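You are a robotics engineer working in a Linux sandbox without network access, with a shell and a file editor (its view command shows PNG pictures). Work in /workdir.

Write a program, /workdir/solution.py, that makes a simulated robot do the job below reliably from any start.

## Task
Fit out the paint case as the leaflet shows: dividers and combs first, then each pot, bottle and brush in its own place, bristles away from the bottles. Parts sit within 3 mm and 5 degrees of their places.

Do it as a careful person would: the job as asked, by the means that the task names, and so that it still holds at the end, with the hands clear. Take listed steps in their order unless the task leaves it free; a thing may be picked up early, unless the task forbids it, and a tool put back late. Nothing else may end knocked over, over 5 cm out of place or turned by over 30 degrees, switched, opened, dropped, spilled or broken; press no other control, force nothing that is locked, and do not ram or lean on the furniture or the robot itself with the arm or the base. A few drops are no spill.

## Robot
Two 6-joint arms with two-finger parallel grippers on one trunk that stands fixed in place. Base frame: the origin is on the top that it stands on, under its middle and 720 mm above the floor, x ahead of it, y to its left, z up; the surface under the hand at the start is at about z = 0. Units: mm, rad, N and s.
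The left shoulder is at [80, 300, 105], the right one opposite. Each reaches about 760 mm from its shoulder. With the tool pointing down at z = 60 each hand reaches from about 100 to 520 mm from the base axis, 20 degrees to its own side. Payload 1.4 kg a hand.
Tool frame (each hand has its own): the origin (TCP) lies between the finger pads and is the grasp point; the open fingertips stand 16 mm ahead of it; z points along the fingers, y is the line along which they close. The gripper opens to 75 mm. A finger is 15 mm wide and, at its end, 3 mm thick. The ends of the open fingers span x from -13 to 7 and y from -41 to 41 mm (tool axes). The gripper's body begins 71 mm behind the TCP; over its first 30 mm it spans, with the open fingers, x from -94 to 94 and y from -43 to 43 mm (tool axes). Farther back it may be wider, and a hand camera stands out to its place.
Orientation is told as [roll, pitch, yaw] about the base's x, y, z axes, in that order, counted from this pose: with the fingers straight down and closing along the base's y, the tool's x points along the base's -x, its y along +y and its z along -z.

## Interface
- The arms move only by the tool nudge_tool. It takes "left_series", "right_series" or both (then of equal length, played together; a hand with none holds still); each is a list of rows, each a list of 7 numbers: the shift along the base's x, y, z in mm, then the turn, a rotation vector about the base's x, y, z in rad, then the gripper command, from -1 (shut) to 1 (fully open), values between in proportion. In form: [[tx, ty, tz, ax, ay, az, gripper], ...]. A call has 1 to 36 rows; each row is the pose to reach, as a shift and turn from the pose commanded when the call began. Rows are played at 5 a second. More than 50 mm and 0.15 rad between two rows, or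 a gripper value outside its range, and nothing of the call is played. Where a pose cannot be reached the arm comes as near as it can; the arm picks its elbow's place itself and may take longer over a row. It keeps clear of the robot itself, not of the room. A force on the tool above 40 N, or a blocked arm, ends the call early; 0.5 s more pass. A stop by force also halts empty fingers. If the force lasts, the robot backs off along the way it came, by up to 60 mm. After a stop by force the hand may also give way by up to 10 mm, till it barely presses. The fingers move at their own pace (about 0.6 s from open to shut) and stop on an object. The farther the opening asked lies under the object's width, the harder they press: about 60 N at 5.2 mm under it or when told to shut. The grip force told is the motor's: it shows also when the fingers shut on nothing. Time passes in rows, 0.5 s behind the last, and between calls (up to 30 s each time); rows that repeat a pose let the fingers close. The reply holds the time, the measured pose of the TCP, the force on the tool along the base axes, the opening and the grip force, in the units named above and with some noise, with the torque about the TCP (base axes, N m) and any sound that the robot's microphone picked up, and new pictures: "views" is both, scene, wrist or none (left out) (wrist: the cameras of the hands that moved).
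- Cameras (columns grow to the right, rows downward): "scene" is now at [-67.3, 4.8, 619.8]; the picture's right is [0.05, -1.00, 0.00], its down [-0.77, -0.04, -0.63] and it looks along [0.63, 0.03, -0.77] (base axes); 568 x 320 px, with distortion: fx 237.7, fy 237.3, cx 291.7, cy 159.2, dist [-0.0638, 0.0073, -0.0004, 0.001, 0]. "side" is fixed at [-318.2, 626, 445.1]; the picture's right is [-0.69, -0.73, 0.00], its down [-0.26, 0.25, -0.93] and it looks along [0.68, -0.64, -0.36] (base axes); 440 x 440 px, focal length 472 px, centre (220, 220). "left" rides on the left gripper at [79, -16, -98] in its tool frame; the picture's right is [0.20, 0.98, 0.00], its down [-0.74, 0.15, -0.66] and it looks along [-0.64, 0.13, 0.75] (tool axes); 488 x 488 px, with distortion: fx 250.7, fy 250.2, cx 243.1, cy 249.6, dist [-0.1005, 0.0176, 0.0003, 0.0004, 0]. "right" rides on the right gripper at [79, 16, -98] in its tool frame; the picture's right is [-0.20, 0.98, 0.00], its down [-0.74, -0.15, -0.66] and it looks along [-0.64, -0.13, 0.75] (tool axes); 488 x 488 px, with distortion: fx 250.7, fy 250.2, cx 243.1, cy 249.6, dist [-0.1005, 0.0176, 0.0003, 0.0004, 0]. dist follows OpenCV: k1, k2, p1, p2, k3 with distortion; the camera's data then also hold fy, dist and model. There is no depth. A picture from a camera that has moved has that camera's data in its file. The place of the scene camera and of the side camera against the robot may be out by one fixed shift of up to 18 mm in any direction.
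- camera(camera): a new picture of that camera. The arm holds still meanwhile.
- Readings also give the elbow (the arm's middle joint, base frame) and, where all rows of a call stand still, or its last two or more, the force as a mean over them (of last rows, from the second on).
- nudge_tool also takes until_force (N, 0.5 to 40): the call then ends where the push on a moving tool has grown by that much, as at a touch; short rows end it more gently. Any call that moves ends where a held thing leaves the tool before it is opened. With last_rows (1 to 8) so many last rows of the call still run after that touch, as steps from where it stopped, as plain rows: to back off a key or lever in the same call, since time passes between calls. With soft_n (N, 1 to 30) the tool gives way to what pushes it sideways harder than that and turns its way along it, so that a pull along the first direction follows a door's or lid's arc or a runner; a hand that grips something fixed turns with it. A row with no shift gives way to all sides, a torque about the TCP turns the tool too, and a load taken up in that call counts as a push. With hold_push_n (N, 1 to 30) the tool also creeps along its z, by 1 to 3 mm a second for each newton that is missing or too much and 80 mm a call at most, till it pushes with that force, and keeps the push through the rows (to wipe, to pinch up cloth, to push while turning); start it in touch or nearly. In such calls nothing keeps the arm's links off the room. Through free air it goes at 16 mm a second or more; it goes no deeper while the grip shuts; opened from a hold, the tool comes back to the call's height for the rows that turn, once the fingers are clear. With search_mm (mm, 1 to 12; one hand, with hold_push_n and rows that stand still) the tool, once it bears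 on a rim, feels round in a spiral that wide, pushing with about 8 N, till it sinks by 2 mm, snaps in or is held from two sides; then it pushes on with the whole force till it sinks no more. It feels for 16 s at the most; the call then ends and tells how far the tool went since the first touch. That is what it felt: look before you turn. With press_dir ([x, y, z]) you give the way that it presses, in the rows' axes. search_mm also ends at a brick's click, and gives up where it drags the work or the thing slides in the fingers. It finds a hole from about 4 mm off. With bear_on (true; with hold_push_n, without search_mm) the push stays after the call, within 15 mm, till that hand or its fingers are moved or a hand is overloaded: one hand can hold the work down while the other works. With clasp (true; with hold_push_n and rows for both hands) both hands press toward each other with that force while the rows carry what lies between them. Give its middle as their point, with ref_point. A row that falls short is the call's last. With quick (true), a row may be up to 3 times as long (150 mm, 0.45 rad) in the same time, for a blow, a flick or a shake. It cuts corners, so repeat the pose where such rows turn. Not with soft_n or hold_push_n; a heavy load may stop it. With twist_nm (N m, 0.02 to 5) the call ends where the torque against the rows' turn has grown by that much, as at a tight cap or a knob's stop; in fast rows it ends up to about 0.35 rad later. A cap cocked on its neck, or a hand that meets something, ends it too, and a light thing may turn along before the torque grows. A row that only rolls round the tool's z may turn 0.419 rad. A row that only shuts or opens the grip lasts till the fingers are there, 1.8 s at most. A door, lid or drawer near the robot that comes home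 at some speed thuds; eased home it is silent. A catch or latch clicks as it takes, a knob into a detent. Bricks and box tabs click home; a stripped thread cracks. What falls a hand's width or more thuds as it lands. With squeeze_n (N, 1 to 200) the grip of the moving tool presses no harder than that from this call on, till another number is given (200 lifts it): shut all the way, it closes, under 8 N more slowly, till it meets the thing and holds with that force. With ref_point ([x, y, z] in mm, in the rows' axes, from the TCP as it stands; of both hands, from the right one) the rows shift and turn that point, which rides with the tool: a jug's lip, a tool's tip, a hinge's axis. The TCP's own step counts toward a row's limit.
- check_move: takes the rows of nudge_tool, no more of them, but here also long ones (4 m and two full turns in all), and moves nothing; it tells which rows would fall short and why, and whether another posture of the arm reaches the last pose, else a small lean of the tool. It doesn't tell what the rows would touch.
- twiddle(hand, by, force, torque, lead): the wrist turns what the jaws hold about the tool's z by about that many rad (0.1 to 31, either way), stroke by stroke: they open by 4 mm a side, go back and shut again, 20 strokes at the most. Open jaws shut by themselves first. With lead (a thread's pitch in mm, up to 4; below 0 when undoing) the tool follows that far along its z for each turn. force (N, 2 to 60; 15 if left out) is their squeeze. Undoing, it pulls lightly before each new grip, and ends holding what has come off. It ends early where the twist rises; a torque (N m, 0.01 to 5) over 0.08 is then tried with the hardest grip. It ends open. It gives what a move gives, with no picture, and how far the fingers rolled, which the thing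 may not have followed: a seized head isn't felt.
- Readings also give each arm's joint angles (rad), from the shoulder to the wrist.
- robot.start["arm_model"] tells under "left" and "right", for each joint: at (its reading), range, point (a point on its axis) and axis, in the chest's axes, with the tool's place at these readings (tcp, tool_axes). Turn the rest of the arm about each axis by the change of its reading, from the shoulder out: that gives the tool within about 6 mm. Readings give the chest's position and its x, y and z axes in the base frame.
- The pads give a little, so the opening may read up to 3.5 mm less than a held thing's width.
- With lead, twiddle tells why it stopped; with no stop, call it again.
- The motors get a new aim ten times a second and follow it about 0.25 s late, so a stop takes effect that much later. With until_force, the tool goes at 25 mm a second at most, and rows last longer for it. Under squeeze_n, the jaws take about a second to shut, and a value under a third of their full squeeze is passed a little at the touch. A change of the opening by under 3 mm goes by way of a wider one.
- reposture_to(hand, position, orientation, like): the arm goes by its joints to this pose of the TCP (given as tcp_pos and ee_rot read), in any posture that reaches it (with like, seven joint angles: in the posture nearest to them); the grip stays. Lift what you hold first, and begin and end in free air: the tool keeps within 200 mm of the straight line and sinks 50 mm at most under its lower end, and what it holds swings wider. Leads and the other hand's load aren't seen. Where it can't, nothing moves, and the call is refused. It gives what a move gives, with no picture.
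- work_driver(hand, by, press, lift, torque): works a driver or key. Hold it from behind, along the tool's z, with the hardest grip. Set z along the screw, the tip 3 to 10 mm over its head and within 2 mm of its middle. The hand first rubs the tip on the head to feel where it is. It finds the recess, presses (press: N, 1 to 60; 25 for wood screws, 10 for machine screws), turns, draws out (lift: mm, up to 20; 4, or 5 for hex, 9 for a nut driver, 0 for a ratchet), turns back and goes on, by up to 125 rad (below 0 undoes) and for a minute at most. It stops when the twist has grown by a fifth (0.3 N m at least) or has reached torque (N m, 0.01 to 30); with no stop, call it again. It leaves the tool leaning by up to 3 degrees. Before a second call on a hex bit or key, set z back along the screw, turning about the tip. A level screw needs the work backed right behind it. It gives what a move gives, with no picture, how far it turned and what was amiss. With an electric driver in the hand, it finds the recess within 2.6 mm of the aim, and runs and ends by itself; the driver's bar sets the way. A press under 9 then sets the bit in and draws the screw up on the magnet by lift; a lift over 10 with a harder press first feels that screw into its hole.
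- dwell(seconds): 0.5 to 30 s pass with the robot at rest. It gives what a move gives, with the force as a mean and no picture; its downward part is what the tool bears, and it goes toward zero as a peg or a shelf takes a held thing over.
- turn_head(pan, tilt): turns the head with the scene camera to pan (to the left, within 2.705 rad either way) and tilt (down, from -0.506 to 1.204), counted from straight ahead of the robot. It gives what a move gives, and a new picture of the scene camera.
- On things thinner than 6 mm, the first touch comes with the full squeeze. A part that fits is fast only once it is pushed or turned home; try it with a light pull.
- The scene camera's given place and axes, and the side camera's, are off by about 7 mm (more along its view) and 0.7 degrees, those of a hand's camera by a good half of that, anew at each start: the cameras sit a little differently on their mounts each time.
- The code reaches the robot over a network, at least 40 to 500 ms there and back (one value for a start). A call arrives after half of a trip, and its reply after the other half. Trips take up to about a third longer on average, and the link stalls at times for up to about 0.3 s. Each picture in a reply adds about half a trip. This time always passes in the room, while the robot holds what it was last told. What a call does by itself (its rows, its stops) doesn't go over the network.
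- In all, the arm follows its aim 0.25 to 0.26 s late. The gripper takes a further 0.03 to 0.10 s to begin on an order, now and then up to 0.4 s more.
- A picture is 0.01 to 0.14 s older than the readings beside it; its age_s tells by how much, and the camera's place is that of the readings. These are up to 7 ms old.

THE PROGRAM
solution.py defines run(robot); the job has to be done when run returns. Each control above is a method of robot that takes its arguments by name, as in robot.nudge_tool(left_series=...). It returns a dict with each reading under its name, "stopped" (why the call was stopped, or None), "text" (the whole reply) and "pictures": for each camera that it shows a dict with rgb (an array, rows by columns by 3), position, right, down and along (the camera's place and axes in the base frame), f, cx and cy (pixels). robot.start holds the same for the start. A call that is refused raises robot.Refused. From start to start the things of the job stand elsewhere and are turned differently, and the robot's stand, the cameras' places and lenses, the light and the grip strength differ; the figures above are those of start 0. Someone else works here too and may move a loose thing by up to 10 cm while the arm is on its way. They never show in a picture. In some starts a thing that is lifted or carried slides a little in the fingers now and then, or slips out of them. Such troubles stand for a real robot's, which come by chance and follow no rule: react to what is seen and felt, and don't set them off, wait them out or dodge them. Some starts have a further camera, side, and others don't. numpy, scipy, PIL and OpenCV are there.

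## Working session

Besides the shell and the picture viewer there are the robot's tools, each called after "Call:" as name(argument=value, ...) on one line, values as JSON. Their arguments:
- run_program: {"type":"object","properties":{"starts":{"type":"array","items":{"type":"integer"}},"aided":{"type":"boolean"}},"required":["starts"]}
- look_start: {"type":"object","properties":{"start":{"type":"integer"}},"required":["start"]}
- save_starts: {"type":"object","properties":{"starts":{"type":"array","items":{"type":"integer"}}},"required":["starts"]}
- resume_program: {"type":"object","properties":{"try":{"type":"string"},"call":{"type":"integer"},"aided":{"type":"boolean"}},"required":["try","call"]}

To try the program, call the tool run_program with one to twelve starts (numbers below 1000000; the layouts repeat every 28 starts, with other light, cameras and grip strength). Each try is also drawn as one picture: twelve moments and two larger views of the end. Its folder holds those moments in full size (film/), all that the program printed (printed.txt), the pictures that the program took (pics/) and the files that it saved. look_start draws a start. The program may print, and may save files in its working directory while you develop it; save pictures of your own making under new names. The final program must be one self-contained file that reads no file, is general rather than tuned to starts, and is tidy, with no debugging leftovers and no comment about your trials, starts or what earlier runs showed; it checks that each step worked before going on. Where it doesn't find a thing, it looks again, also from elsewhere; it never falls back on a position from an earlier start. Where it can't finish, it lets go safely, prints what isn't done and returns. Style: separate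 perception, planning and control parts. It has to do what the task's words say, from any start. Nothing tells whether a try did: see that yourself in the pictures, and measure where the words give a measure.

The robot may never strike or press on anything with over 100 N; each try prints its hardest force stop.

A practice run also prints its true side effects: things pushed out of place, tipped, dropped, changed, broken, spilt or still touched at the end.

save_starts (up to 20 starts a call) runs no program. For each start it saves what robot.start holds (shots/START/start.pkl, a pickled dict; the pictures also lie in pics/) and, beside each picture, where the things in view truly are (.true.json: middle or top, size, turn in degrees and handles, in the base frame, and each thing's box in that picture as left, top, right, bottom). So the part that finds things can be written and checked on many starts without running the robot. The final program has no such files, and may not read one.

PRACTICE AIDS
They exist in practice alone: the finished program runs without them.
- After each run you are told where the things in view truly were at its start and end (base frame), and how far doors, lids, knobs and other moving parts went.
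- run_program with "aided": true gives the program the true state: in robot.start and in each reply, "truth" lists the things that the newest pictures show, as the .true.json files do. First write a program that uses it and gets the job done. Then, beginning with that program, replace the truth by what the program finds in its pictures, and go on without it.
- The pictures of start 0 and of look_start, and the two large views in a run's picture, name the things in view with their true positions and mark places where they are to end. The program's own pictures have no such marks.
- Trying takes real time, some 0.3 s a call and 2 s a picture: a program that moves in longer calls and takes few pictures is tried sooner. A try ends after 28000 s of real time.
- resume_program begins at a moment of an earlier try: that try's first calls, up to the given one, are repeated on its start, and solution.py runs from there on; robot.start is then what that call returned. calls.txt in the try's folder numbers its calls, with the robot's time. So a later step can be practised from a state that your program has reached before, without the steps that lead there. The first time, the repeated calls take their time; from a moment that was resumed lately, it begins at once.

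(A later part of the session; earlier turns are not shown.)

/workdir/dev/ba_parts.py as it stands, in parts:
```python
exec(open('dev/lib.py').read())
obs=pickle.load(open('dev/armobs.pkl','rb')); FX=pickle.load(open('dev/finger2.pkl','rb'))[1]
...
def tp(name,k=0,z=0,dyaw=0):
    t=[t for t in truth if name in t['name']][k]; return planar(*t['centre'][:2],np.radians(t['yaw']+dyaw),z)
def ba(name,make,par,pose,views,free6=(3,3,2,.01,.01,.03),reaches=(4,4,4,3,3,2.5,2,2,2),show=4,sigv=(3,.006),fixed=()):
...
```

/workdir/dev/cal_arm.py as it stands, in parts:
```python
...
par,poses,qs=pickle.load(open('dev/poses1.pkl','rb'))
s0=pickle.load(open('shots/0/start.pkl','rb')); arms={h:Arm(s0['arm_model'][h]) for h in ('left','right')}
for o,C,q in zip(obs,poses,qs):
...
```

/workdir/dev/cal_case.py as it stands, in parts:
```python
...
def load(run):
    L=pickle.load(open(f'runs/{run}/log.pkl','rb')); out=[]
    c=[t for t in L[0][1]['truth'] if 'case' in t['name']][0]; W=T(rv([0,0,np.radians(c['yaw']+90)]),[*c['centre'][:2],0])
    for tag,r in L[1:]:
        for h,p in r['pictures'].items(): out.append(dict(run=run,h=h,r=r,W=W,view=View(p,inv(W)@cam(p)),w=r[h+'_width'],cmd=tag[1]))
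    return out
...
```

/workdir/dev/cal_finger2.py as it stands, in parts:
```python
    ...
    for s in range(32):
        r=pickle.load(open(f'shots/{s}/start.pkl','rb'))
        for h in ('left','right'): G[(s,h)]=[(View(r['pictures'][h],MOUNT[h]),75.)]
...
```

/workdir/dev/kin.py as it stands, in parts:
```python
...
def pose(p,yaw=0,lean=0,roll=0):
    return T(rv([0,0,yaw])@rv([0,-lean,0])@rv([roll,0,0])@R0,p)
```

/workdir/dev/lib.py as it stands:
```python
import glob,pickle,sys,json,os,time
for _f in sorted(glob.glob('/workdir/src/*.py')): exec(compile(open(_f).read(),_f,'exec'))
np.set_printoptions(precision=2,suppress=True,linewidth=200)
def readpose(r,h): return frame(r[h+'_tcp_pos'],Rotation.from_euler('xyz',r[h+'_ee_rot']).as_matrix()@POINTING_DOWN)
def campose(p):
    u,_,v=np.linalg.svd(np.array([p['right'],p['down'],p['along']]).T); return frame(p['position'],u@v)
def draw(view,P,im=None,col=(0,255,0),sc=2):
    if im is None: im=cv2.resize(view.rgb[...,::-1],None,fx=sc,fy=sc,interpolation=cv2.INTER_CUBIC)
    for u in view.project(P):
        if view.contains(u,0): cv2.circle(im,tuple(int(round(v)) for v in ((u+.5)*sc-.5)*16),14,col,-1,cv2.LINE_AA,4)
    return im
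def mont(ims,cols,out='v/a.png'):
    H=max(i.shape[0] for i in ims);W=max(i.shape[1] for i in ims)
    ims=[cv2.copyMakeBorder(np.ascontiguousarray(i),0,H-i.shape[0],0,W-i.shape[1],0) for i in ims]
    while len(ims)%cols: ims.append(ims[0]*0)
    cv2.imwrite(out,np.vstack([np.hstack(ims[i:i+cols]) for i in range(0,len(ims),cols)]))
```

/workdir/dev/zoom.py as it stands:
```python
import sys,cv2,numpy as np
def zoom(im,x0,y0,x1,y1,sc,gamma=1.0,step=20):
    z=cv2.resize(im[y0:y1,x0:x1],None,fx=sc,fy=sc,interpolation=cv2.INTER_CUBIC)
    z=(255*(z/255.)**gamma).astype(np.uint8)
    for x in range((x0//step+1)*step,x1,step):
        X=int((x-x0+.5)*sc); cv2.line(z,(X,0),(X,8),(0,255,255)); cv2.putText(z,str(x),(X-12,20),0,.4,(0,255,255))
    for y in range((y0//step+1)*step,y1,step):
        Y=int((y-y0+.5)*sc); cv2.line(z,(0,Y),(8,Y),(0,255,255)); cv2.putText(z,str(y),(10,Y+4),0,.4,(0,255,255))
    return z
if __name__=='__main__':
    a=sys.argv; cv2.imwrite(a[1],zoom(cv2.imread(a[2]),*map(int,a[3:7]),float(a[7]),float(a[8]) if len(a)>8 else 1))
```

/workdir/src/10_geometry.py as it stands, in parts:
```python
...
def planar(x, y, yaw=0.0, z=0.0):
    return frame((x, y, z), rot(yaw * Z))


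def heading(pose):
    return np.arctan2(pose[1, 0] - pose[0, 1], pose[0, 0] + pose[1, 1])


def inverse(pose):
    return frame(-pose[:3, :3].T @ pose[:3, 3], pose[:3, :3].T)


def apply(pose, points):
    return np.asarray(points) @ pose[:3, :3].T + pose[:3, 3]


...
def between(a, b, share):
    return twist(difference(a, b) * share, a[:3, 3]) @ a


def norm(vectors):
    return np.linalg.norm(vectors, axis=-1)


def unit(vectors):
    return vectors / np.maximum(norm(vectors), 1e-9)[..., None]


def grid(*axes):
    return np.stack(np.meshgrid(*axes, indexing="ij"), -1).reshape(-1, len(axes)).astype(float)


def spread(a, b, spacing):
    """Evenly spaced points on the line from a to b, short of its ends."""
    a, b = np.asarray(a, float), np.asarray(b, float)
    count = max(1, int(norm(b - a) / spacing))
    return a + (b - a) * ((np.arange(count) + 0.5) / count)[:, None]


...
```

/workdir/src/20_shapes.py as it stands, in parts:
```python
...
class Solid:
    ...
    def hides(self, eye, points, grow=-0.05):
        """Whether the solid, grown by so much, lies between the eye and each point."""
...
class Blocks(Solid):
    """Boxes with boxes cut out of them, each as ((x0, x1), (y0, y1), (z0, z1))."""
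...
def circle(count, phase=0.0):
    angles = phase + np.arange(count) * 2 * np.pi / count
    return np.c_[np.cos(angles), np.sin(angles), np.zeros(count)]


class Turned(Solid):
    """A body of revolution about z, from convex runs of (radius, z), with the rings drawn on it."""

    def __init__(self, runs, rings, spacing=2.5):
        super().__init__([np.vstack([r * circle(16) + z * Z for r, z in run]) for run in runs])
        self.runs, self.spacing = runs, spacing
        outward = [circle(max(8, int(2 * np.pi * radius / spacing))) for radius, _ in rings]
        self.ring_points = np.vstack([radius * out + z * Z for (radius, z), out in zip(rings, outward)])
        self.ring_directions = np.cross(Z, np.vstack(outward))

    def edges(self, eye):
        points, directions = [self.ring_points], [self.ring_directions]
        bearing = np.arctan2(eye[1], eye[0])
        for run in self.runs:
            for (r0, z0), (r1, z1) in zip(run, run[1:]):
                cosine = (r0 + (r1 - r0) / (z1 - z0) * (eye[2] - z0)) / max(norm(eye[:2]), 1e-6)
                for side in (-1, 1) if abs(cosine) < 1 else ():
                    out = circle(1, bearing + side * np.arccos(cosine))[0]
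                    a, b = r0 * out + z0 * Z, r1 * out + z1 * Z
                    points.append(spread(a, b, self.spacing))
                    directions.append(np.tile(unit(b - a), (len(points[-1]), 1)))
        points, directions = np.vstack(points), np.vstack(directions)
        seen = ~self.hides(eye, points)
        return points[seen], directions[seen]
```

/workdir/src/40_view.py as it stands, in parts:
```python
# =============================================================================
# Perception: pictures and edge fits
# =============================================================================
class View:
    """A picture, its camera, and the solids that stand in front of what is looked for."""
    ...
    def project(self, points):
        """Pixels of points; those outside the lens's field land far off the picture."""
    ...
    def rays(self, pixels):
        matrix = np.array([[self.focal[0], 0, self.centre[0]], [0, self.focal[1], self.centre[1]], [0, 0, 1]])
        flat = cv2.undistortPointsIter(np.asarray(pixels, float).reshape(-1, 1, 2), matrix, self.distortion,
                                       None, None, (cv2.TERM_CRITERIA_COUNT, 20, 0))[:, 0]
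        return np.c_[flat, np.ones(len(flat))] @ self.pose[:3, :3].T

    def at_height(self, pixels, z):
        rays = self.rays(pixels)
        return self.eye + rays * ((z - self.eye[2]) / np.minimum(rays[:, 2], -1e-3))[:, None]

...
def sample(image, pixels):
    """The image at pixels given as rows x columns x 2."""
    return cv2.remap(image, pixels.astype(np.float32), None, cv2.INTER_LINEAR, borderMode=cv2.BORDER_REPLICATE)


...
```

```bash
cd /workdir; cat > dev/t.py <<'E'
__name__='x'; exec(open('dev/ba_parts.py').read())
ims=[]
def rackd(p):
    b=[[(-p.px,p.px),(-p.py,p.py),(0,5)]]; ys=[-p.py]+[k*36+s*p.g for k in range(-2,3) for s in (-1,1)]+[p.py]
    b+=[[(-p.px,p.px),(ys[2*i],ys[2*i+1]),(5,p.pz)] for i in range(6)]
    for k in range(-2,3):
        y=(k*36-2.5,k*36+2.5); b+=[[(-p.L,p.nx-p.nw/2),y,(5,35)],[(p.nx+p.nw/2,p.L),y,(5,35)],[(-p.L,p.L),y,(p.nz,35)]]
    return Blocks(b)
ims+=ba('rack',rackd,dict(px=31.6,py=84.1,pz=13.1,g=3.4,L=33.55,nx=-18.6,nw=5.8,nz=20.1),tp('short',2,0,90),V[0:8])[0][1:2]
pot=lambda p:Turned([[(p.rb,0),(p.rb,p.zl)],[(p.rl,p.zl),(p.rl,p.H)]],[(p.rb,0),(p.rl,p.zl),(p.rl,p.H),(p.rd,p.H)])
for n in ('purple','yellow','red'):
    ims+=ba(n,pot,dict(rb=17.7,rl=18.1,zl=44.1,H=56.,rd=15.),tp(n),V[36:52],fixed=('H',))[0][3:4]
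bot=lambda p:Turned([[(p.rb,0),(p.rb,p.zs),(p.rn,p.zc)],[(p.rc,p.zc),(p.rc,p.H)]],[(p.rb,0),(p.rc,p.zc),(p.rc,p.H)])
ims+=ba('oil',bot,dict(rb=16.1,zs=51.,rn=9.,zc=61.1,rc=10.1,H=74.),tp('oil'),V[36:52],fixed=('H',))[0][:2]
v=V[48]; print(v.at_height([[487-233,487-315]],74))
c=v.at_height([[487-233,487-315]],74)[0]
mont(ims,3)
for i in (9,11,15):
    v=V[i]; pts=grid(np.arange(380,150,-.25),np.arange(440,200,-.25)); u=v.project(np.c_[pts,0*pts[:,0]+25]).reshape(920,960,2); cv2.imwrite(f'v/r{i}.png',sample(v.rgb[...,::-1].copy(),u))
mont([cv2.imread(f'v/r{i}.png') for i in (11,15)],2,'v/b.png')
E
python dev/t.py
```

```text
left [-0.54  0.28  0.23  0.83 -0.16  2.34] [-0.98 -0.56 -0.59  0.   -0.    0.   -0.14  0.12  0.  ] 0.8004454784646906
right [-0.94  1.17 -0.68  2.11 -0.07  0.1 ] [-0.84  0.73 -0.75 -0.    0.   -0.   -0.56 -0.38 -0.01] 0.9457966570423882
rack {'px': 31.83, 'py': 83.99, 'pz': 13.81, 'g': 3.46, 'L': 33.37, 'nx': -18.41, 'nw': 5.86, 'nz': 21.04} 
  pose [-3.75  2.31 -1.83  0.72  0.31  0.47] q [0.72 0.82 0.75 0.77 0.85 0.8  0.74 0.87] viewcorr [0.98 0.81 0.51 0.11 0.08 0.11]
[[-6.07 -4.15 -4.81 -5.62 -3.65 -2.22 -3.56 -4.5 ]
 [ 1.    4.39  2.49  2.57  3.02  2.68  1.63  4.33]
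 [-2.11 -2.68 -1.7  -2.19 -2.1  -1.97 -2.23 -2.81]]
purple {'rb': 17.88, 'rl': 17.84, 'zl': 42.71, 'H': 56.0, 'rd': 14.95} 
  pose [-3.42 -4.52 -0.65 -0.61  0.29  0.02] q [0.85 0.94 0.92 0.96 0.89 0.93 0.92 0.94 0.89 0.95 0.87] viewcorr [0.78 1.2  0.69 0.07 0.08 0.03]
[[-3.42 -5.16 -5.41 -3.42 -3.42 -3.42 -5.84 -3.62 -5.28 -4.21 -3.   -4.59 -1.72 -1.3  -1.6  -3.42]
 [-4.52 -7.35 -7.69 -4.52 -4.52 -4.52 -4.84 -1.95 -7.12 -2.54 -7.47 -6.57 -5.3  -2.64 -1.65 -4.52]
 [-0.65 -1.39 -2.42 -0.65 -0.65 -0.65 -1.98  0.   -2.2  -0.29 -1.08 -0.45 -1.03 -0.03  3.79 -0.65]]
yellow {'rb': 18.34, 'rl': 17.96, 'zl': 42.56, 'H': 56.0, 'rd': 15.39} 
  pose [-2.5   1.   -0.49 -0.06  0.1  -0.02] q [0.9  0.69 0.93 0.89 0.92 0.77 0.88] viewcorr [0.47 0.41 0.54 0.04 0.05 0.02]
[[-2.5  -2.5  -2.5  -2.5  -2.5  -2.5  -5.93 -3.61 -2.5  -4.58 -2.5  -2.5  -2.56 -1.29 -0.8  -2.58]
 [ 1.    1.    1.    1.    1.    1.    0.09  1.14  1.    0.98  1.    1.   -2.09  1.27  2.53  3.65]
 [-0.49 -0.49 -0.49 -0.49 -0.49 -0.49 -4.03 -0.89 -0.49 -0.48 -0.49 -0.49 -1.76 -0.45  2.66  1.03]]
red {'rb': 17.81, 'rl': 17.85, 'zl': 42.98, 'H': 56.0, 'rd': 15.17} 
  pose [-5.24 -2.66  0.41 -0.42  0.34 -0.  ] q [0.94 0.93 0.9  0.95 0.88] viewcorr [0.35 0.46 0.11 0.02 0.03 0.  ]
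[[-5.24 -5.24 -5.24 -5.24 -5.24 -5.24 -7.98 -6.05 -5.24 -6.83 -5.24 -6.8  -5.12 -5.24 -5.24 -5.24]
 [-2.66 -2.66 -2.66 -2.66 -2.66 -2.66 -3.3  -1.2  -2.66 -1.66 -2.66 -6.22 -4.31 -2.66 -2.66 -2.66]
 [ 0.41  0.41  0.41  0.41  0.41  0.41  0.67  1.25  0.41  1.15  0.41  0.55  0.5   0.41  0.41  0.41]]
oil {'rb': 15.49, 'zs': 48.47, 'rn': 7.6, 'zc': 59.97, 'rc': 10.35, 'H': 74.0} 
  pose [-2.44 -4.21 -0.82 -0.13 -0.05  0.  ] q [0.85 0.78 0.74 0.71 0.87 0.9  0.91 0.84 0.86 0.52 0.87 0.88 0.97 0.94] viewcorr [0.97 1.15 0.87 0.06 0.1  0.04]
[[-4.59 -3.71 -3.54 -2.69 -3.73 -4.58 -4.24 -2.44 -2.44 -2.91 -1.38 -3.46 -1.06 -0.03  0.03 -0.98]
 [-4.25 -7.97 -6.28 -4.09 -6.36 -4.38 -5.4  -4.21 -4.21 -3.16 -8.09 -3.64 -3.58 -2.89 -2.07 -0.8 ]
 [-0.98 -2.31 -1.6  -0.3  -2.04 -0.47 -3.18 -0.82 -0.82 -0.75 -1.65 -2.05 -1.12  0.24  3.62  1.63]]
[[ 224.86 -150.37   74.  ]]
```

View /workdir/v/b.png

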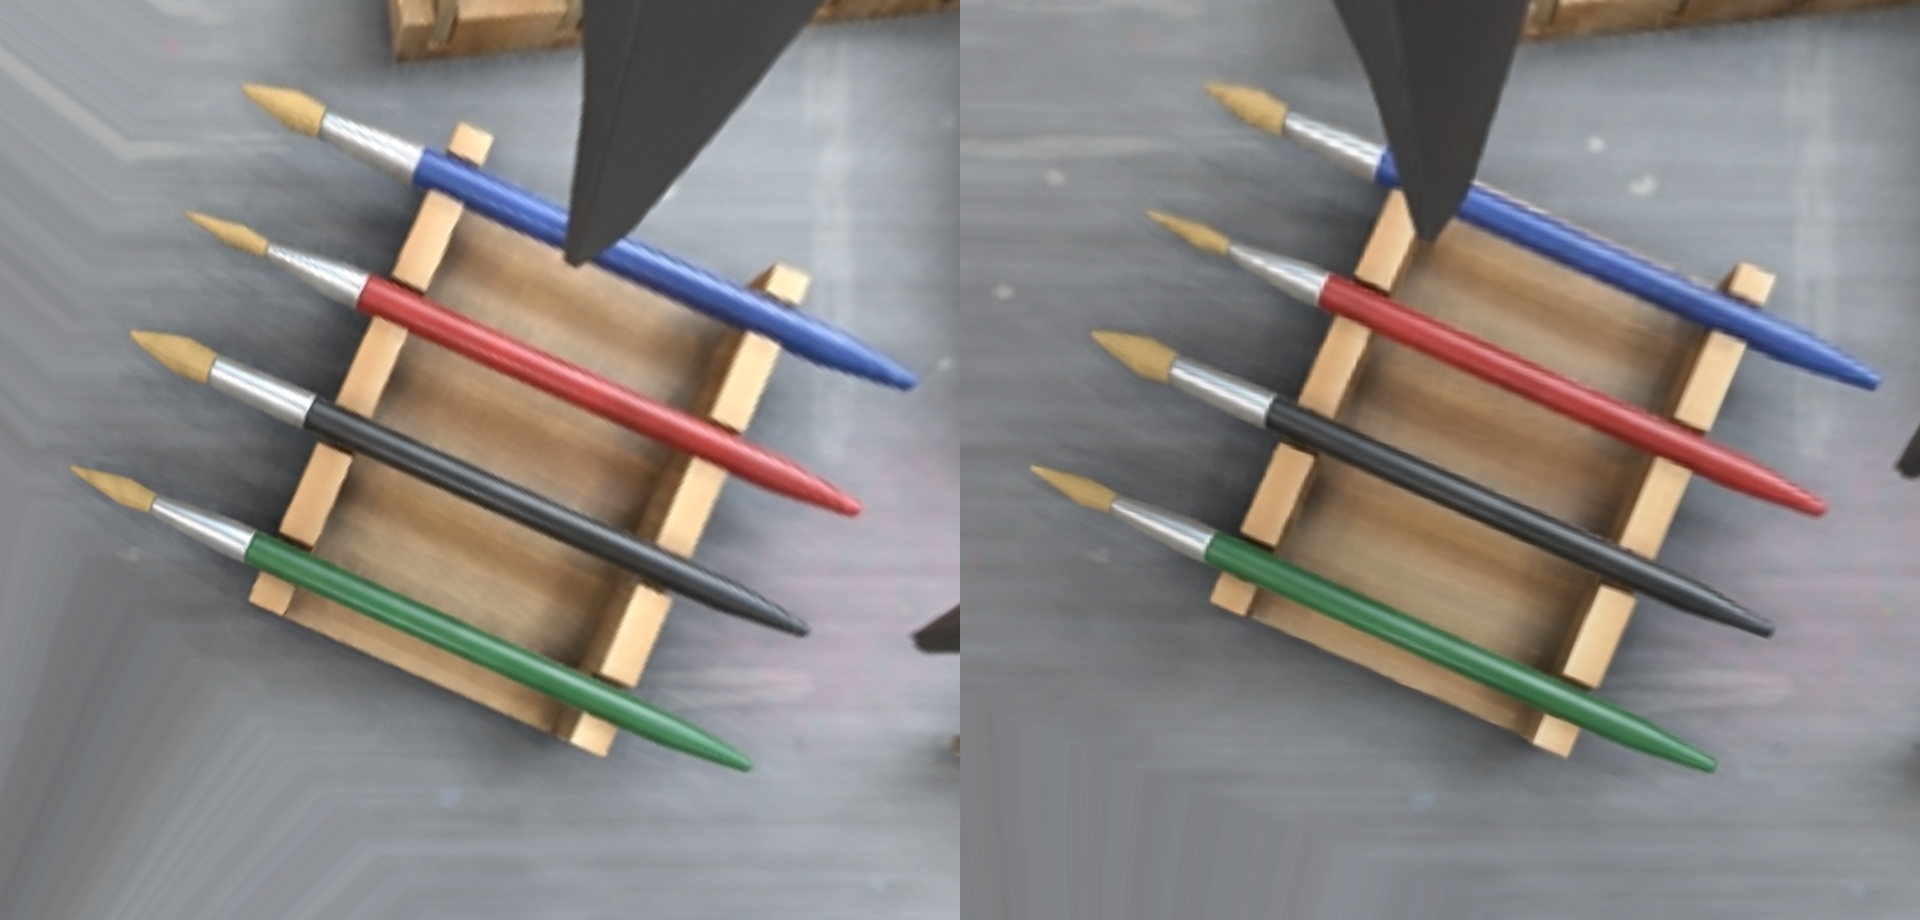

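```bash
cd /workdir; python - <<'E'
s=open('src/20_shapes.py').read()
a=s.index('class Turned')
s=s[:a]+'''class Turned(Solid):
    """A body of revolution, from convex runs of (radius, height), with the rings that show on it.

    Its axis is z, turned by the given rotation.
    """

    def __init__(self, runs, rings, turn=np.eye(3), spacing=2.5):
        super().__init__([np.vstack([r * circle(16) + z * Z for r, z in run]) @ turn.T for run in runs])
        self.runs, self.turn, self.spacing = runs, turn, spacing
        outward = [circle(max(16, int(2 * np.pi * radius / spacing))) for radius, _ in rings]
        self.ring_points = np.vstack([radius * out + z * Z for (radius, z), out in zip(rings, outward)])
        self.ring_directions = np.cross(Z, np.vstack(outward))

    def edges(self, eye):
        points, directions = [self.ring_points], [self.ring_directions]
        x, y, height = eye @ self.turn
        for run in self.runs:
            for (r0, z0), (r1, z1) in zip(run, run[1:]):
                cosine = (r0 + (r1 - r0) / (z1 - z0) * (height - z0)) / max(np.hypot(x, y), 1e-6)
                for side in (-1, 1) if abs(cosine) < 1 else ():
                    out = circle(1, np.arctan2(y, x) + side * np.arccos(cosine))[0]
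                    a, b = r0 * out + z0 * Z, r1 * out + z1 * Z
                    points.append(spread(a, b, self.spacing))
                    directions.append(np.tile(unit(b - a), (len(points[-1]), 1)))
        points, directions = np.vstack(points) @ self.turn.T, np.vstack(directions) @ self.turn.T
        seen = ~self.hides(eye, points)
        return points[seen], directions[seen]


class Group(Solid):
    """Several shapes, each with its pose, taken as one."""

    def __init__(self, members):
        super().__init__([apply(pose, corners) for shape, pose in members for corners in shape.corner_sets])
        self.members = members

    def edges(self, eye):
        found = [(pose, *shape.edges(apply(inverse(pose), eye))) for shape, pose in self.members]
        points = np.vstack([apply(pose, own) for pose, own, _ in found])
        directions = np.vstack([own @ pose[:3, :3].T for pose, _, own in found])
        seen = ~self.hides(eye, points)
        return points[seen], directions[seen]

'''
open('src/20_shapes.py','w').write(s)
E
cat > dev/t.py <<'E'
__name__='x'; exec(open('dev/ba_parts.py').read())
ims=[]
def br(p): return Turned([[(p.r0,-95),(p.r,p.zt),(p.r,p.zb)],[(p.r,p.zb),(p.rf,p.zf)],[(p.rf,p.zf),(p.rw,p.zw),(.4,95)]],[(p.r0,-95),(p.r,p.zb),(p.rf,p.zf)],rot(-np.pi/2*X))
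pts={'blue':((915,383),(243,88)),'red':((860,511),(187,212)),'black':((808,630),(131,333)),'green':((752,767),(71,467))}
poses={}
for n,(a,b) in pts.items():
    f=lambda u:np.array([380-u[1]/4,440-u[0]/4,25]); e=V[11].eye; a,b=[e+(f(u)-e)*(e[2]-20.5)/(e[2]-25) for u in (a,b)]
    M=planar(*((a+b)/2)[:2],np.arctan2(-(b-a)[0],(b-a)[1]),20.5); print(norm(b-a))
    im,poses[n]=ba(n,br,dict(r0=2.2,r=4.5,zt=-66.1,zb=45.1,rf=3.3,zf=71.3,rw=4.,zw=77.),M,V[8:16]); ims+=im[3:4]
M=between(poses['red'],poses['black'],.5)
for n in poses: print(n,(inverse(M)@poses[n])[:3,3],poses[n][:3,3],heading(poses[n]))
def rack(p): return Blocks([[(-p.px,p.px),(p.y1-p.t,p.y2+p.t),(0,p.pz)],[(-p.px,p.px),(p.y1-p.t,p.y1+p.t),(0,p.H)],[(-p.px,p.px),(p.y2-p.t,p.y2+p.t),(0,p.H)]],[[(k*p.p-p.g,k*p.p+p.g),(-99,99),(p.nz,50)] for k in (-1.5,-.5,.5,1.5)])
ims+=ba('rack',rack,dict(px=66.1,y1=-59.,y2=36.,t=5.1,pz=5.1,H=22.1,p=34.,g=5.6,nz=15.6),planar(*M[:2,3],heading(M)),V[8:16])[0][2:4]
mont(ims,3)
E
python dev/t.py | grep -v '^\[\[\|^ \['
```

```text
left [-0.54  0.28  0.23  0.83 -0.16  2.34] [-0.98 -0.56 -0.59  0.   -0.    0.   -0.14  0.12  0.  ] 0.8004454784646906
right [-0.94  1.17 -0.68  2.11 -0.07  0.1 ] [-0.84  0.73 -0.75 -0.    0.   -0.   -0.56 -0.38 -0.01] 0.9457966570423882
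188.17968500892096
blue {'r0': 1.71, 'r': 4.16, 'zt': -69.27, 'zb': 43.08, 'rf': 3.42, 'zf': 69.84, 'rw': 4.1, 'zw': 78.15} 
  pose [ 0.66  1.15 -0.45  0.11 -0.05  0.08] q [0.89 0.89 0.93 0.84 0.88 0.84 0.85 0.84] viewcorr [0.85 1.26 0.64 0.07 0.05 0.13]
188.8285893155976
red {'r0': 1.31, 'r': 4.22, 'zt': -69.13, 'zb': 44.12, 'rf': 1.31, 'zf': 70.44, 'rw': 2.25, 'zw': 78.09} 
  pose [ 0.83  0.98 -0.05  0.54 -0.24  0.43] q [0.75 0.95 0.91 0.87 0.92 0.85 0.85 0.89] viewcorr [0.89 0.58 0.87 0.04 0.02 0.14]
189.55974500016214
black {'r0': 1.89, 'r': 4.25, 'zt': -69.71, 'zb': 43.54, 'rf': 4.07, 'zf': 69.79, 'rw': 4.42, 'zw': 79.51} 
  pose [ 0.69  1.51  0.07  0.23 -0.1   0.29] q [0.82 0.95 0.96 0.94 0.94 0.9  0.82 0.91] viewcorr [0.54 0.33 0.43 0.04 0.03 0.14]
190.8082363323768
green {'r0': 2.1, 'r': 4.29, 'zt': -70.81, 'zb': 43.82, 'rf': 2.99, 'zf': 70.02, 'rw': 3.17, 'zw': 79.52} 
  pose [ 0.87  1.28  0.47  0.13 -0.06  0.4 ] q [0.89 0.88 0.89 0.94 0.86 0.92 0.91 0.92] viewcorr [0.5  0.29 0.45 0.04 0.03 0.15]
blue [52.11 -0.55 -0.46] [324.18 294.62  20.05] -0.4122933787494859
red [17.04 -0.44 -0.06] [292.05 308.69  20.45] -0.4106302928896922
black [-17.04   0.44   0.06] [261.14 323.06  20.57] -0.40842932156437045
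green [-54.58   0.11   0.46] [226.57 337.71  20.97] -0.40793478121445337
rack {'px': 66.27, 'y1': -58.34, 'y2': 36.41, 't': 4.77, 'pz': 3.73, 'H': 19.53, 'p': 34.83, 'g': 5.31, 'nz': 13.39} 
  pose [-0.22  1.2   1.36  0.76  0.88  0.11] q [0.59 0.6  0.53 0.75 0.58 0.6  0.59 0.65] viewcorr [1.2  2.04 2.03 0.19 0.21 0.19]
```

View /workdir/v/a.png

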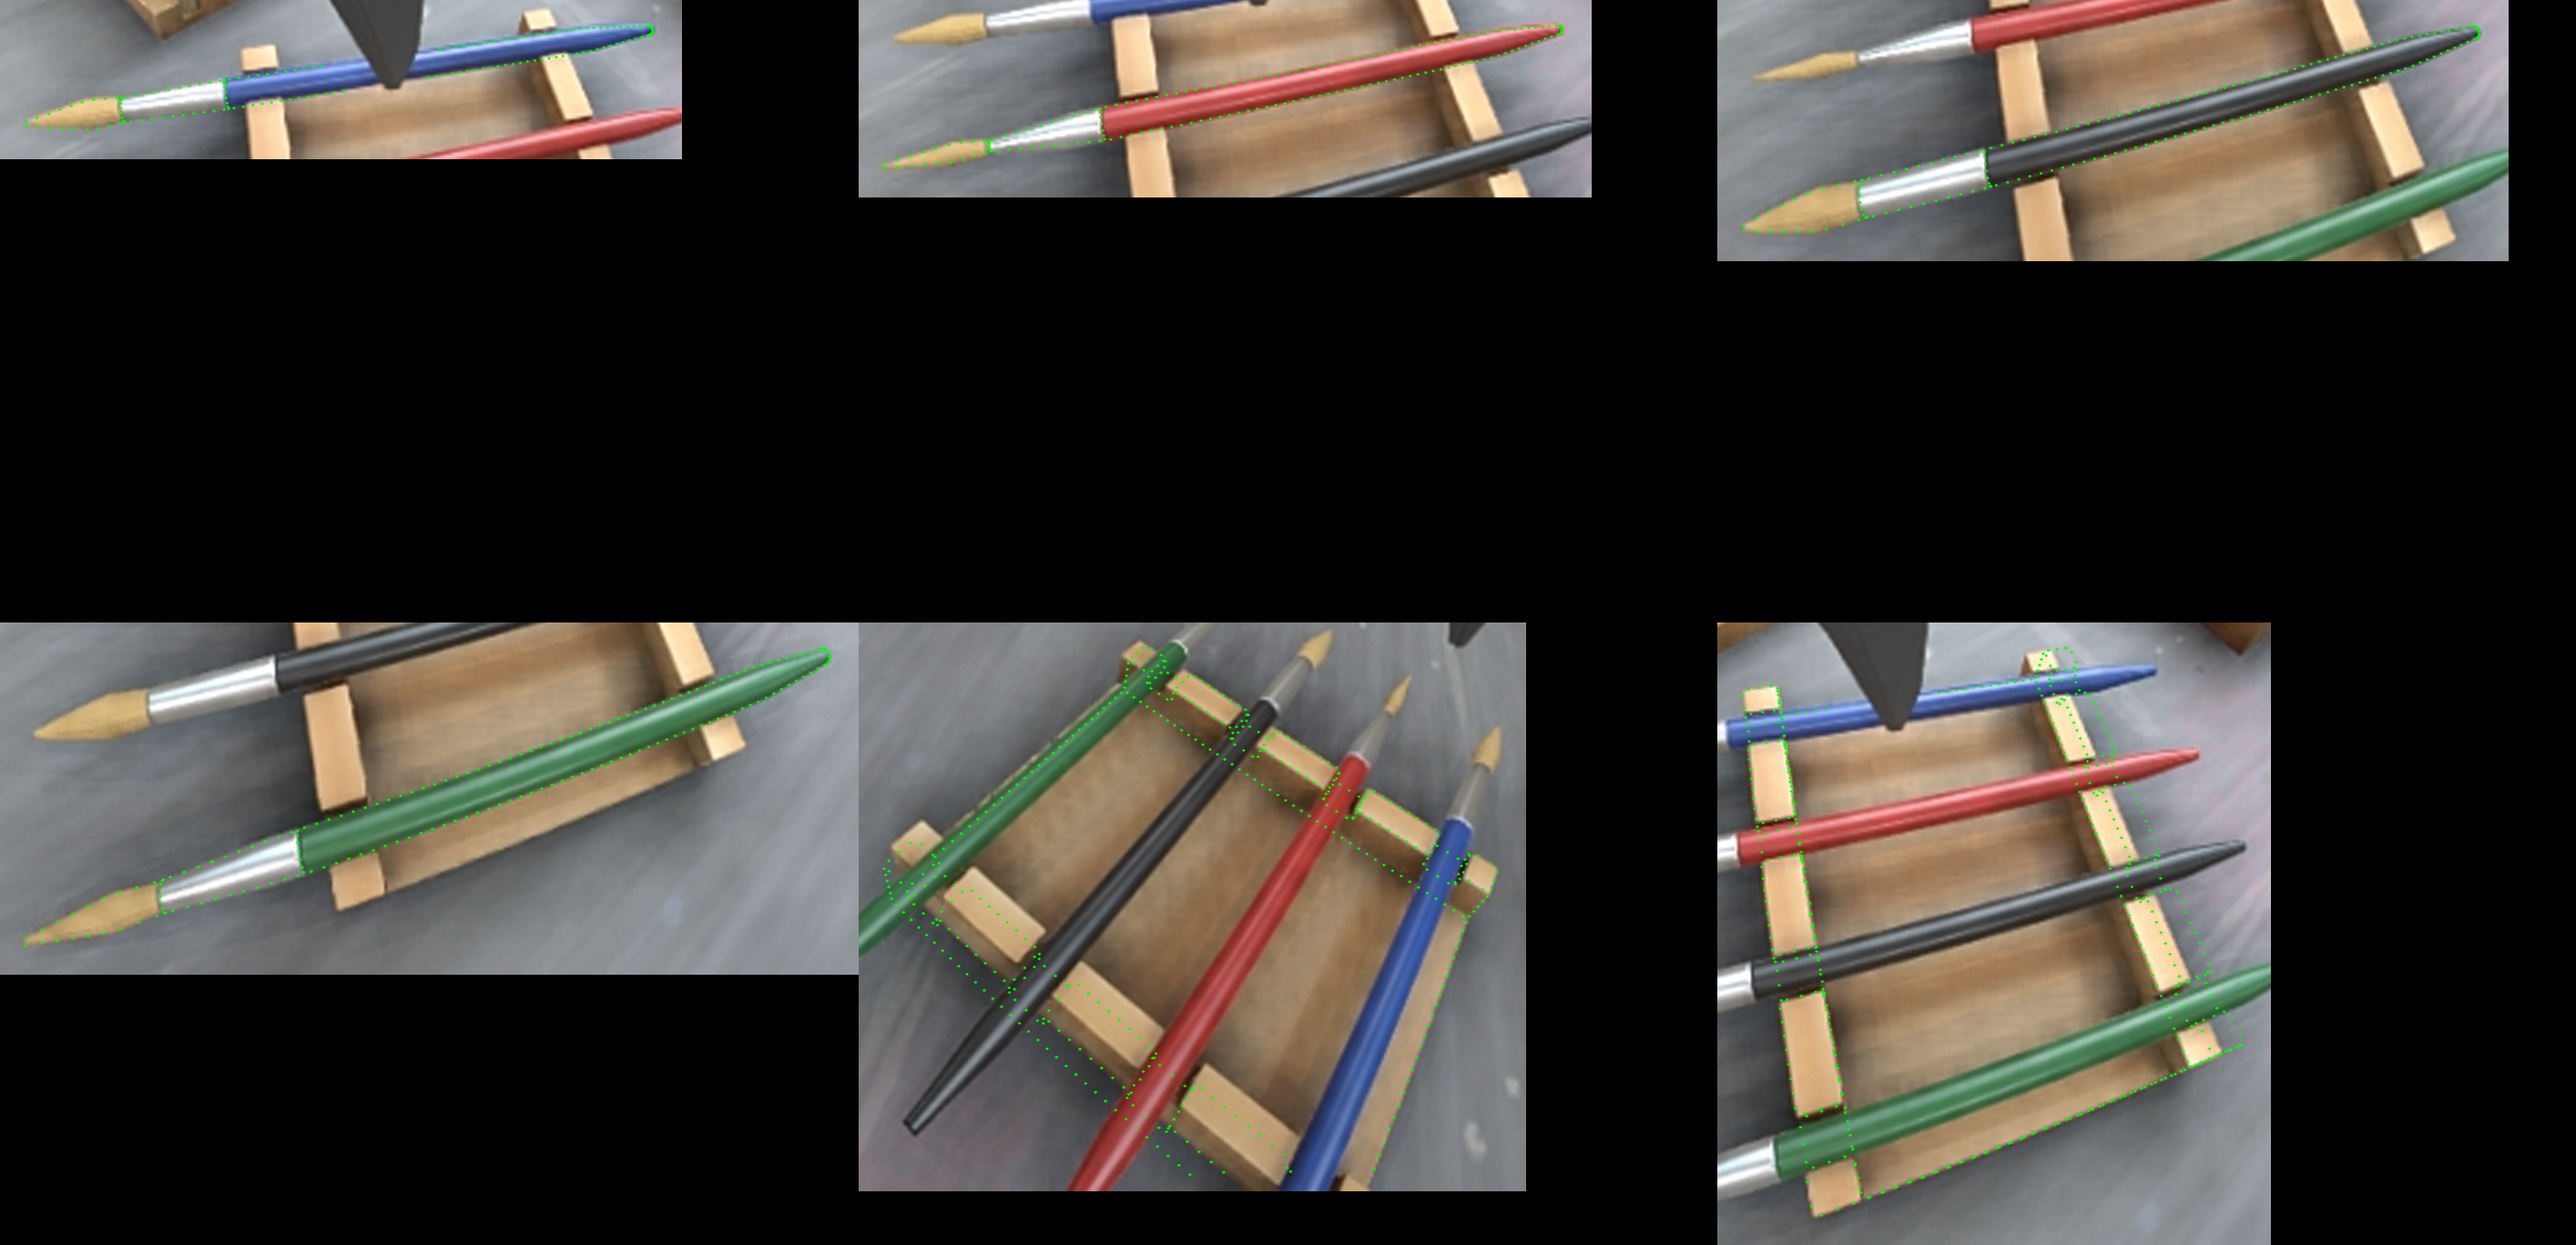

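```bash
cd /workdir; sed -i 's/y1=-59.,y2=36.,t=5.1,pz=5.1,H=22.1,p=34.,g=5.6,nz=15.6/y1=-52.5,y2=37.,t=5.1,pz=5.1,H=22.1,p=35.,g=5.6,nz=15.6/' dev/t.py; python dev/t.py | grep  -A1 '^rack'; cat dev/leaf.py
```

```text
rack {'px': 67.92, 'y1': -53.3, 'y2': 36.51, 't': 4.85, 'pz': 0.12, 'H': 18.45, 'p': 35.9, 'g': 5.5, 'nz': 13.1} 
  pose [-0.38 -1.25  1.01  0.57  0.67  0.12] q [0.67 0.78 0.79 0.79 0.63 0.79 0.79 0.77] viewcorr [0.82 0.8  0.61 0.11 0.17 0.19]
import sys; sys.path.insert(0,'dev')
from vis import *
import json
from zoom import zoom
def rect(f,S=4.0):
    p=json.load(open(f+'.json')); p['rgb']=cv2.imread(f+'.png')[...,::-1].copy(); v=View(p,np.eye(4))
    hsv=cv2.cvtColor(p['rgb'],cv2.COLOR_RGB2HSV)
    m=((hsv[...,1]>70)|(hsv[...,2]<70)).astype(np.uint8); m[215:]=0
    m=cv2.morphologyEx(m,cv2.MORPH_CLOSE,np.ones((3,3))); m=cv2.morphologyEx(m,cv2.MORPH_OPEN,np.ones((5,5)))
    cs=cv2.findContours(m,cv2.RETR_EXTERNAL,cv2.CHAIN_APPROX_NONE)[0]
    c=min([c for c in cs if cv2.contourArea(c)>3000],key=lambda c:np.linalg.norm(c[:,0].mean(0)-[240,130]))[:,0].astype(float)
    u=v.rays(c)[:,:2]; q=np.array([u[(u@d).argmax()] for d in ([1,1],[-1,1],[-1,-1],[1,-1])])
    lines=[]
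    for a,b in zip(q,np.roll(q,-1,0)):
        t=np.linspace(.08,.92,60)[:,None]; P=np.c_[a+(b-a)*t,np.ones(60)]; D=np.tile(np.r_[b-a,0],(60,1))
        uv,n,_=normals(v,P,D*.1); off,st=v.edges(uv,n,3); e=v.rays(uv+n*off[:,None])[:,:2]
        l=cv2.fitLine(e.astype(np.float32),cv2.DIST_HUBER,.001,1e-4,1e-4).ravel(); lines.append(np.cross([l[2],l[3],1],[l[2]+l[0],l[3]+l[1],1]))
    q=np.array([np.cross(lines[i-1],lines[i]) for i in range(4)]); q=q[:,:2]/q[:,2:]
    H=cv2.getPerspectiveTransform(np.float32([[-145,-95],[145,-95],[145,95],[-145,95]]),q.astype(np.float32))
    X,Y=np.meshgrid(np.arange(-155,155,1/S),np.arange(-105,105,1/S)); uv=v.proj_cam(np.stack([X,Y,X*0+1],-1)@H.T).astype(np.float32)
    return cv2.remap(p['rgb'][...,::-1],uv[...,0],uv[...,1],cv2.INTER_CUBIC).astype(np.float32)
if __name__=='__main__':
    ims=[rect(f'runs/006_start0/pics/{n}_right') for n in (130,132,133)]
    im=np.mean(ims,0); im=im+1.0*(im-cv2.GaussianBlur(im,(0,0),5)); im=(255*np.clip(im/200,0,1)**.75).astype(np.uint8)
    np.save('dev/leaf.npy',im)
    for y in range(-140,141,20): X=int((155-y)*4); cv2.line(im,(X,0),(X,30),(0,0,255)); cv2.putText(im,str(y),(X+2,14),0,.45,(0,0,255))
    for x in range(-80,81,20): Y=int((105-x)*4); cv2.line(im,(0,Y),(35,Y),(0,0,255)); cv2.putText(im,str(x),(0,Y-3),0,.45,(0,0,255))
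    cv2.imwrite('v/a.png',im)
```

```bash
cd /workdir
ls shots/*/pics/*side.png | head -40 | tr '\n' ' '; python - <<'E'
import cv2,numpy as np
a=cv2.imread('/workdir/shots/0/pics/000_side.png'); 
b=cv2.imread('/workdir/shots/3/pics/000_scene.png')[60:220,0:160]
cv2.imwrite('/workdir/v/a.png',np.hstack([cv2.resize(a,(960,960),interpolation=cv2.INTER_CUBIC),cv2.resize(b,(960,960),interpolation=cv2.INTER_CUBIC)]))
E
```

```text
shots/0/pics/000_side.png shots/1/pics/000_side.png shots/10/pics/000_side.png shots/11/pics/000_side.png shots/12/pics/000_side.png shots/13/pics/000_side.png shots/14/pics/000_side.png shots/15/pics/000_side.png shots/16/pics/000_side.png shots/17/pics/000_side.png shots/18/pics/000_side.png shots/19/pics/000_side.png shots/2/pics/000_side.png shots/20/pics/000_side.png shots/21/pics/000_side.png shots/22/pics/000_side.png shots/23/pics/000_side.png shots/24/pics/000_side.png shots/25/pics/000_side.png shots/26/pics/000_side.png shots/27/pics/000_side.png shots/28/pics/000_side.png shots/29/pics/000_side.png shots/3/pics/000_side.png shots/30/pics/000_side.png shots/31/pics/000_side.png shots/4/pics/000_side.png shots/5/pics/000_side.png shots/6/pics/000_side.png shots/7/pics/000_side.png shots/8/pics/000_side.png shots/9/pics/000_side.png 
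```

View /workdir/v/a.png

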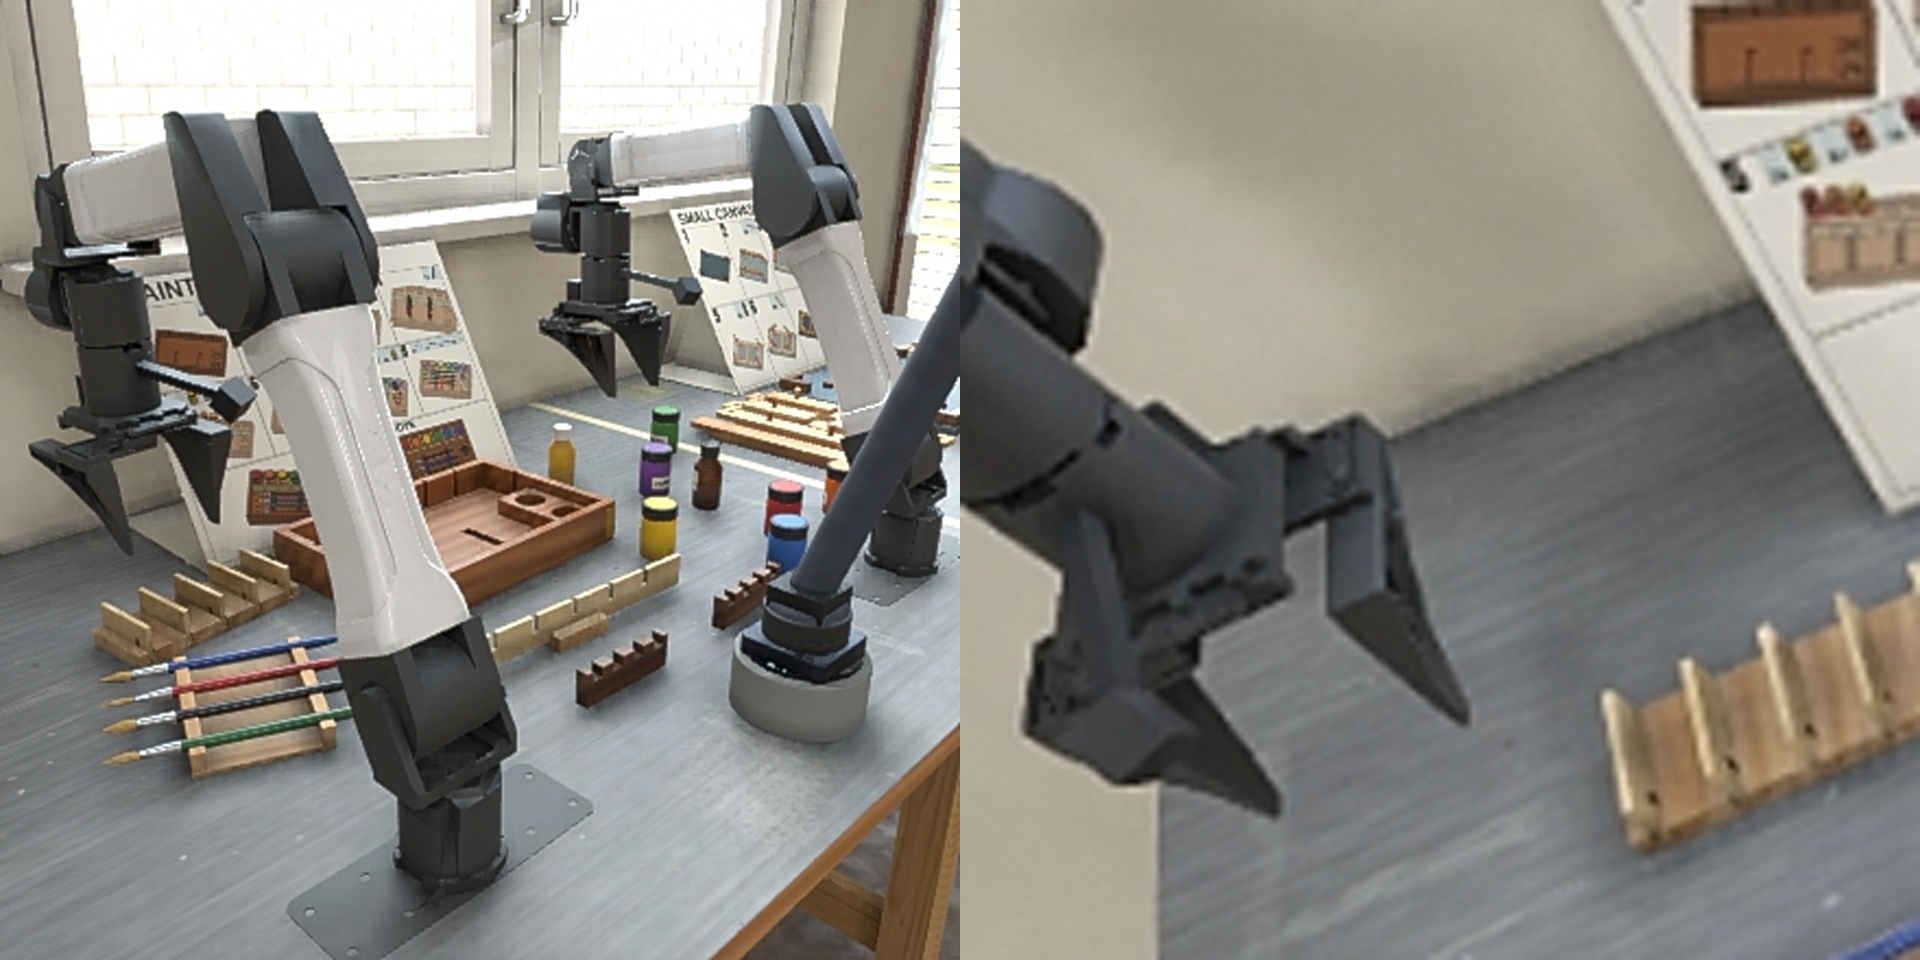

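```bash
cd /workdir; cat > dev/t.py <<'E'
exec(open('dev/lib.py').read())
r=pickle.load(open('shots/0/start.pkl','rb')); a=View(r['pictures']['scene'],campose(r['pictures']['scene'])); b=View(r['pictures']['side'],campose(r['pictures']['side']))
def tri(u,v):
    d1,d2=unit(a.rays([u])[0]),unit(b.rays([v])[0]); t=np.linalg.lstsq(np.c_[d1,-d2],b.eye-a.eye,rcond=None)[0]; return a.eye+t[0]*d1,b.eye+t[1]*d2
print(tri((371,57),(435/2.182,240/2.182)), a.at_height([[244,145],[362,147],[390,110],[200,104]],0))
print('pole',b.at_height([[800/2.182,740/2.182],[733/2.182,700/2.182],[868/2.182,705/2.182]],0))
ims=[]
for s in range(0,28):
    r=pickle.load(open(f'shots/{s}/start.pkl','rb')); v=View(r['pictures']['scene'],campose(r['pictures']['scene']))
    t=json.load(open(f'shots/{s}/pics/000_scene.true.json')); t=t if isinstance(t,list) else t['things']
    c=[x for x in t if 'case' in x['name']][0]; cx,cy=c['centre'][:2]
    pts=grid(np.arange(760,200,-2.),np.arange(cy+340,cy-340,-2.)); u=v.project(np.c_[pts,0*pts[:,0]]).reshape(280,340,2); im=sample(v.rgb[...,::-1].copy(),u)
    for x,col in ((cx+120,(0,0,255)),(600,(0,255,0)),(700,(0,255,0))): cv2.line(im,(0,int((760-x)/2)),(340,int((760-x)/2)),col)
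    cv2.putText(im,f"{s} {cx:.0f} {cy:.0f} {c['yaw']+90:.0f}",(3,14),0,.5,(0,255,255),1); ims.append(im)
mont(ims,6)
E
python dev/t.py
```

```text
(array([ 626.76, -197.73,  271.04]), array([ 627.78, -196.87,  272.58])) [[ 495.03  203.74    0.  ]
 [ 507.23 -214.08    0.  ]
 [ 721.28 -359.31    0.  ]
 [ 720.03  434.24    0.  ]]
pole [[-19.58  21.66   0.  ]
 [ 43.68  12.39   0.  ]
 [-31.72 -57.08   0.  ]]
```

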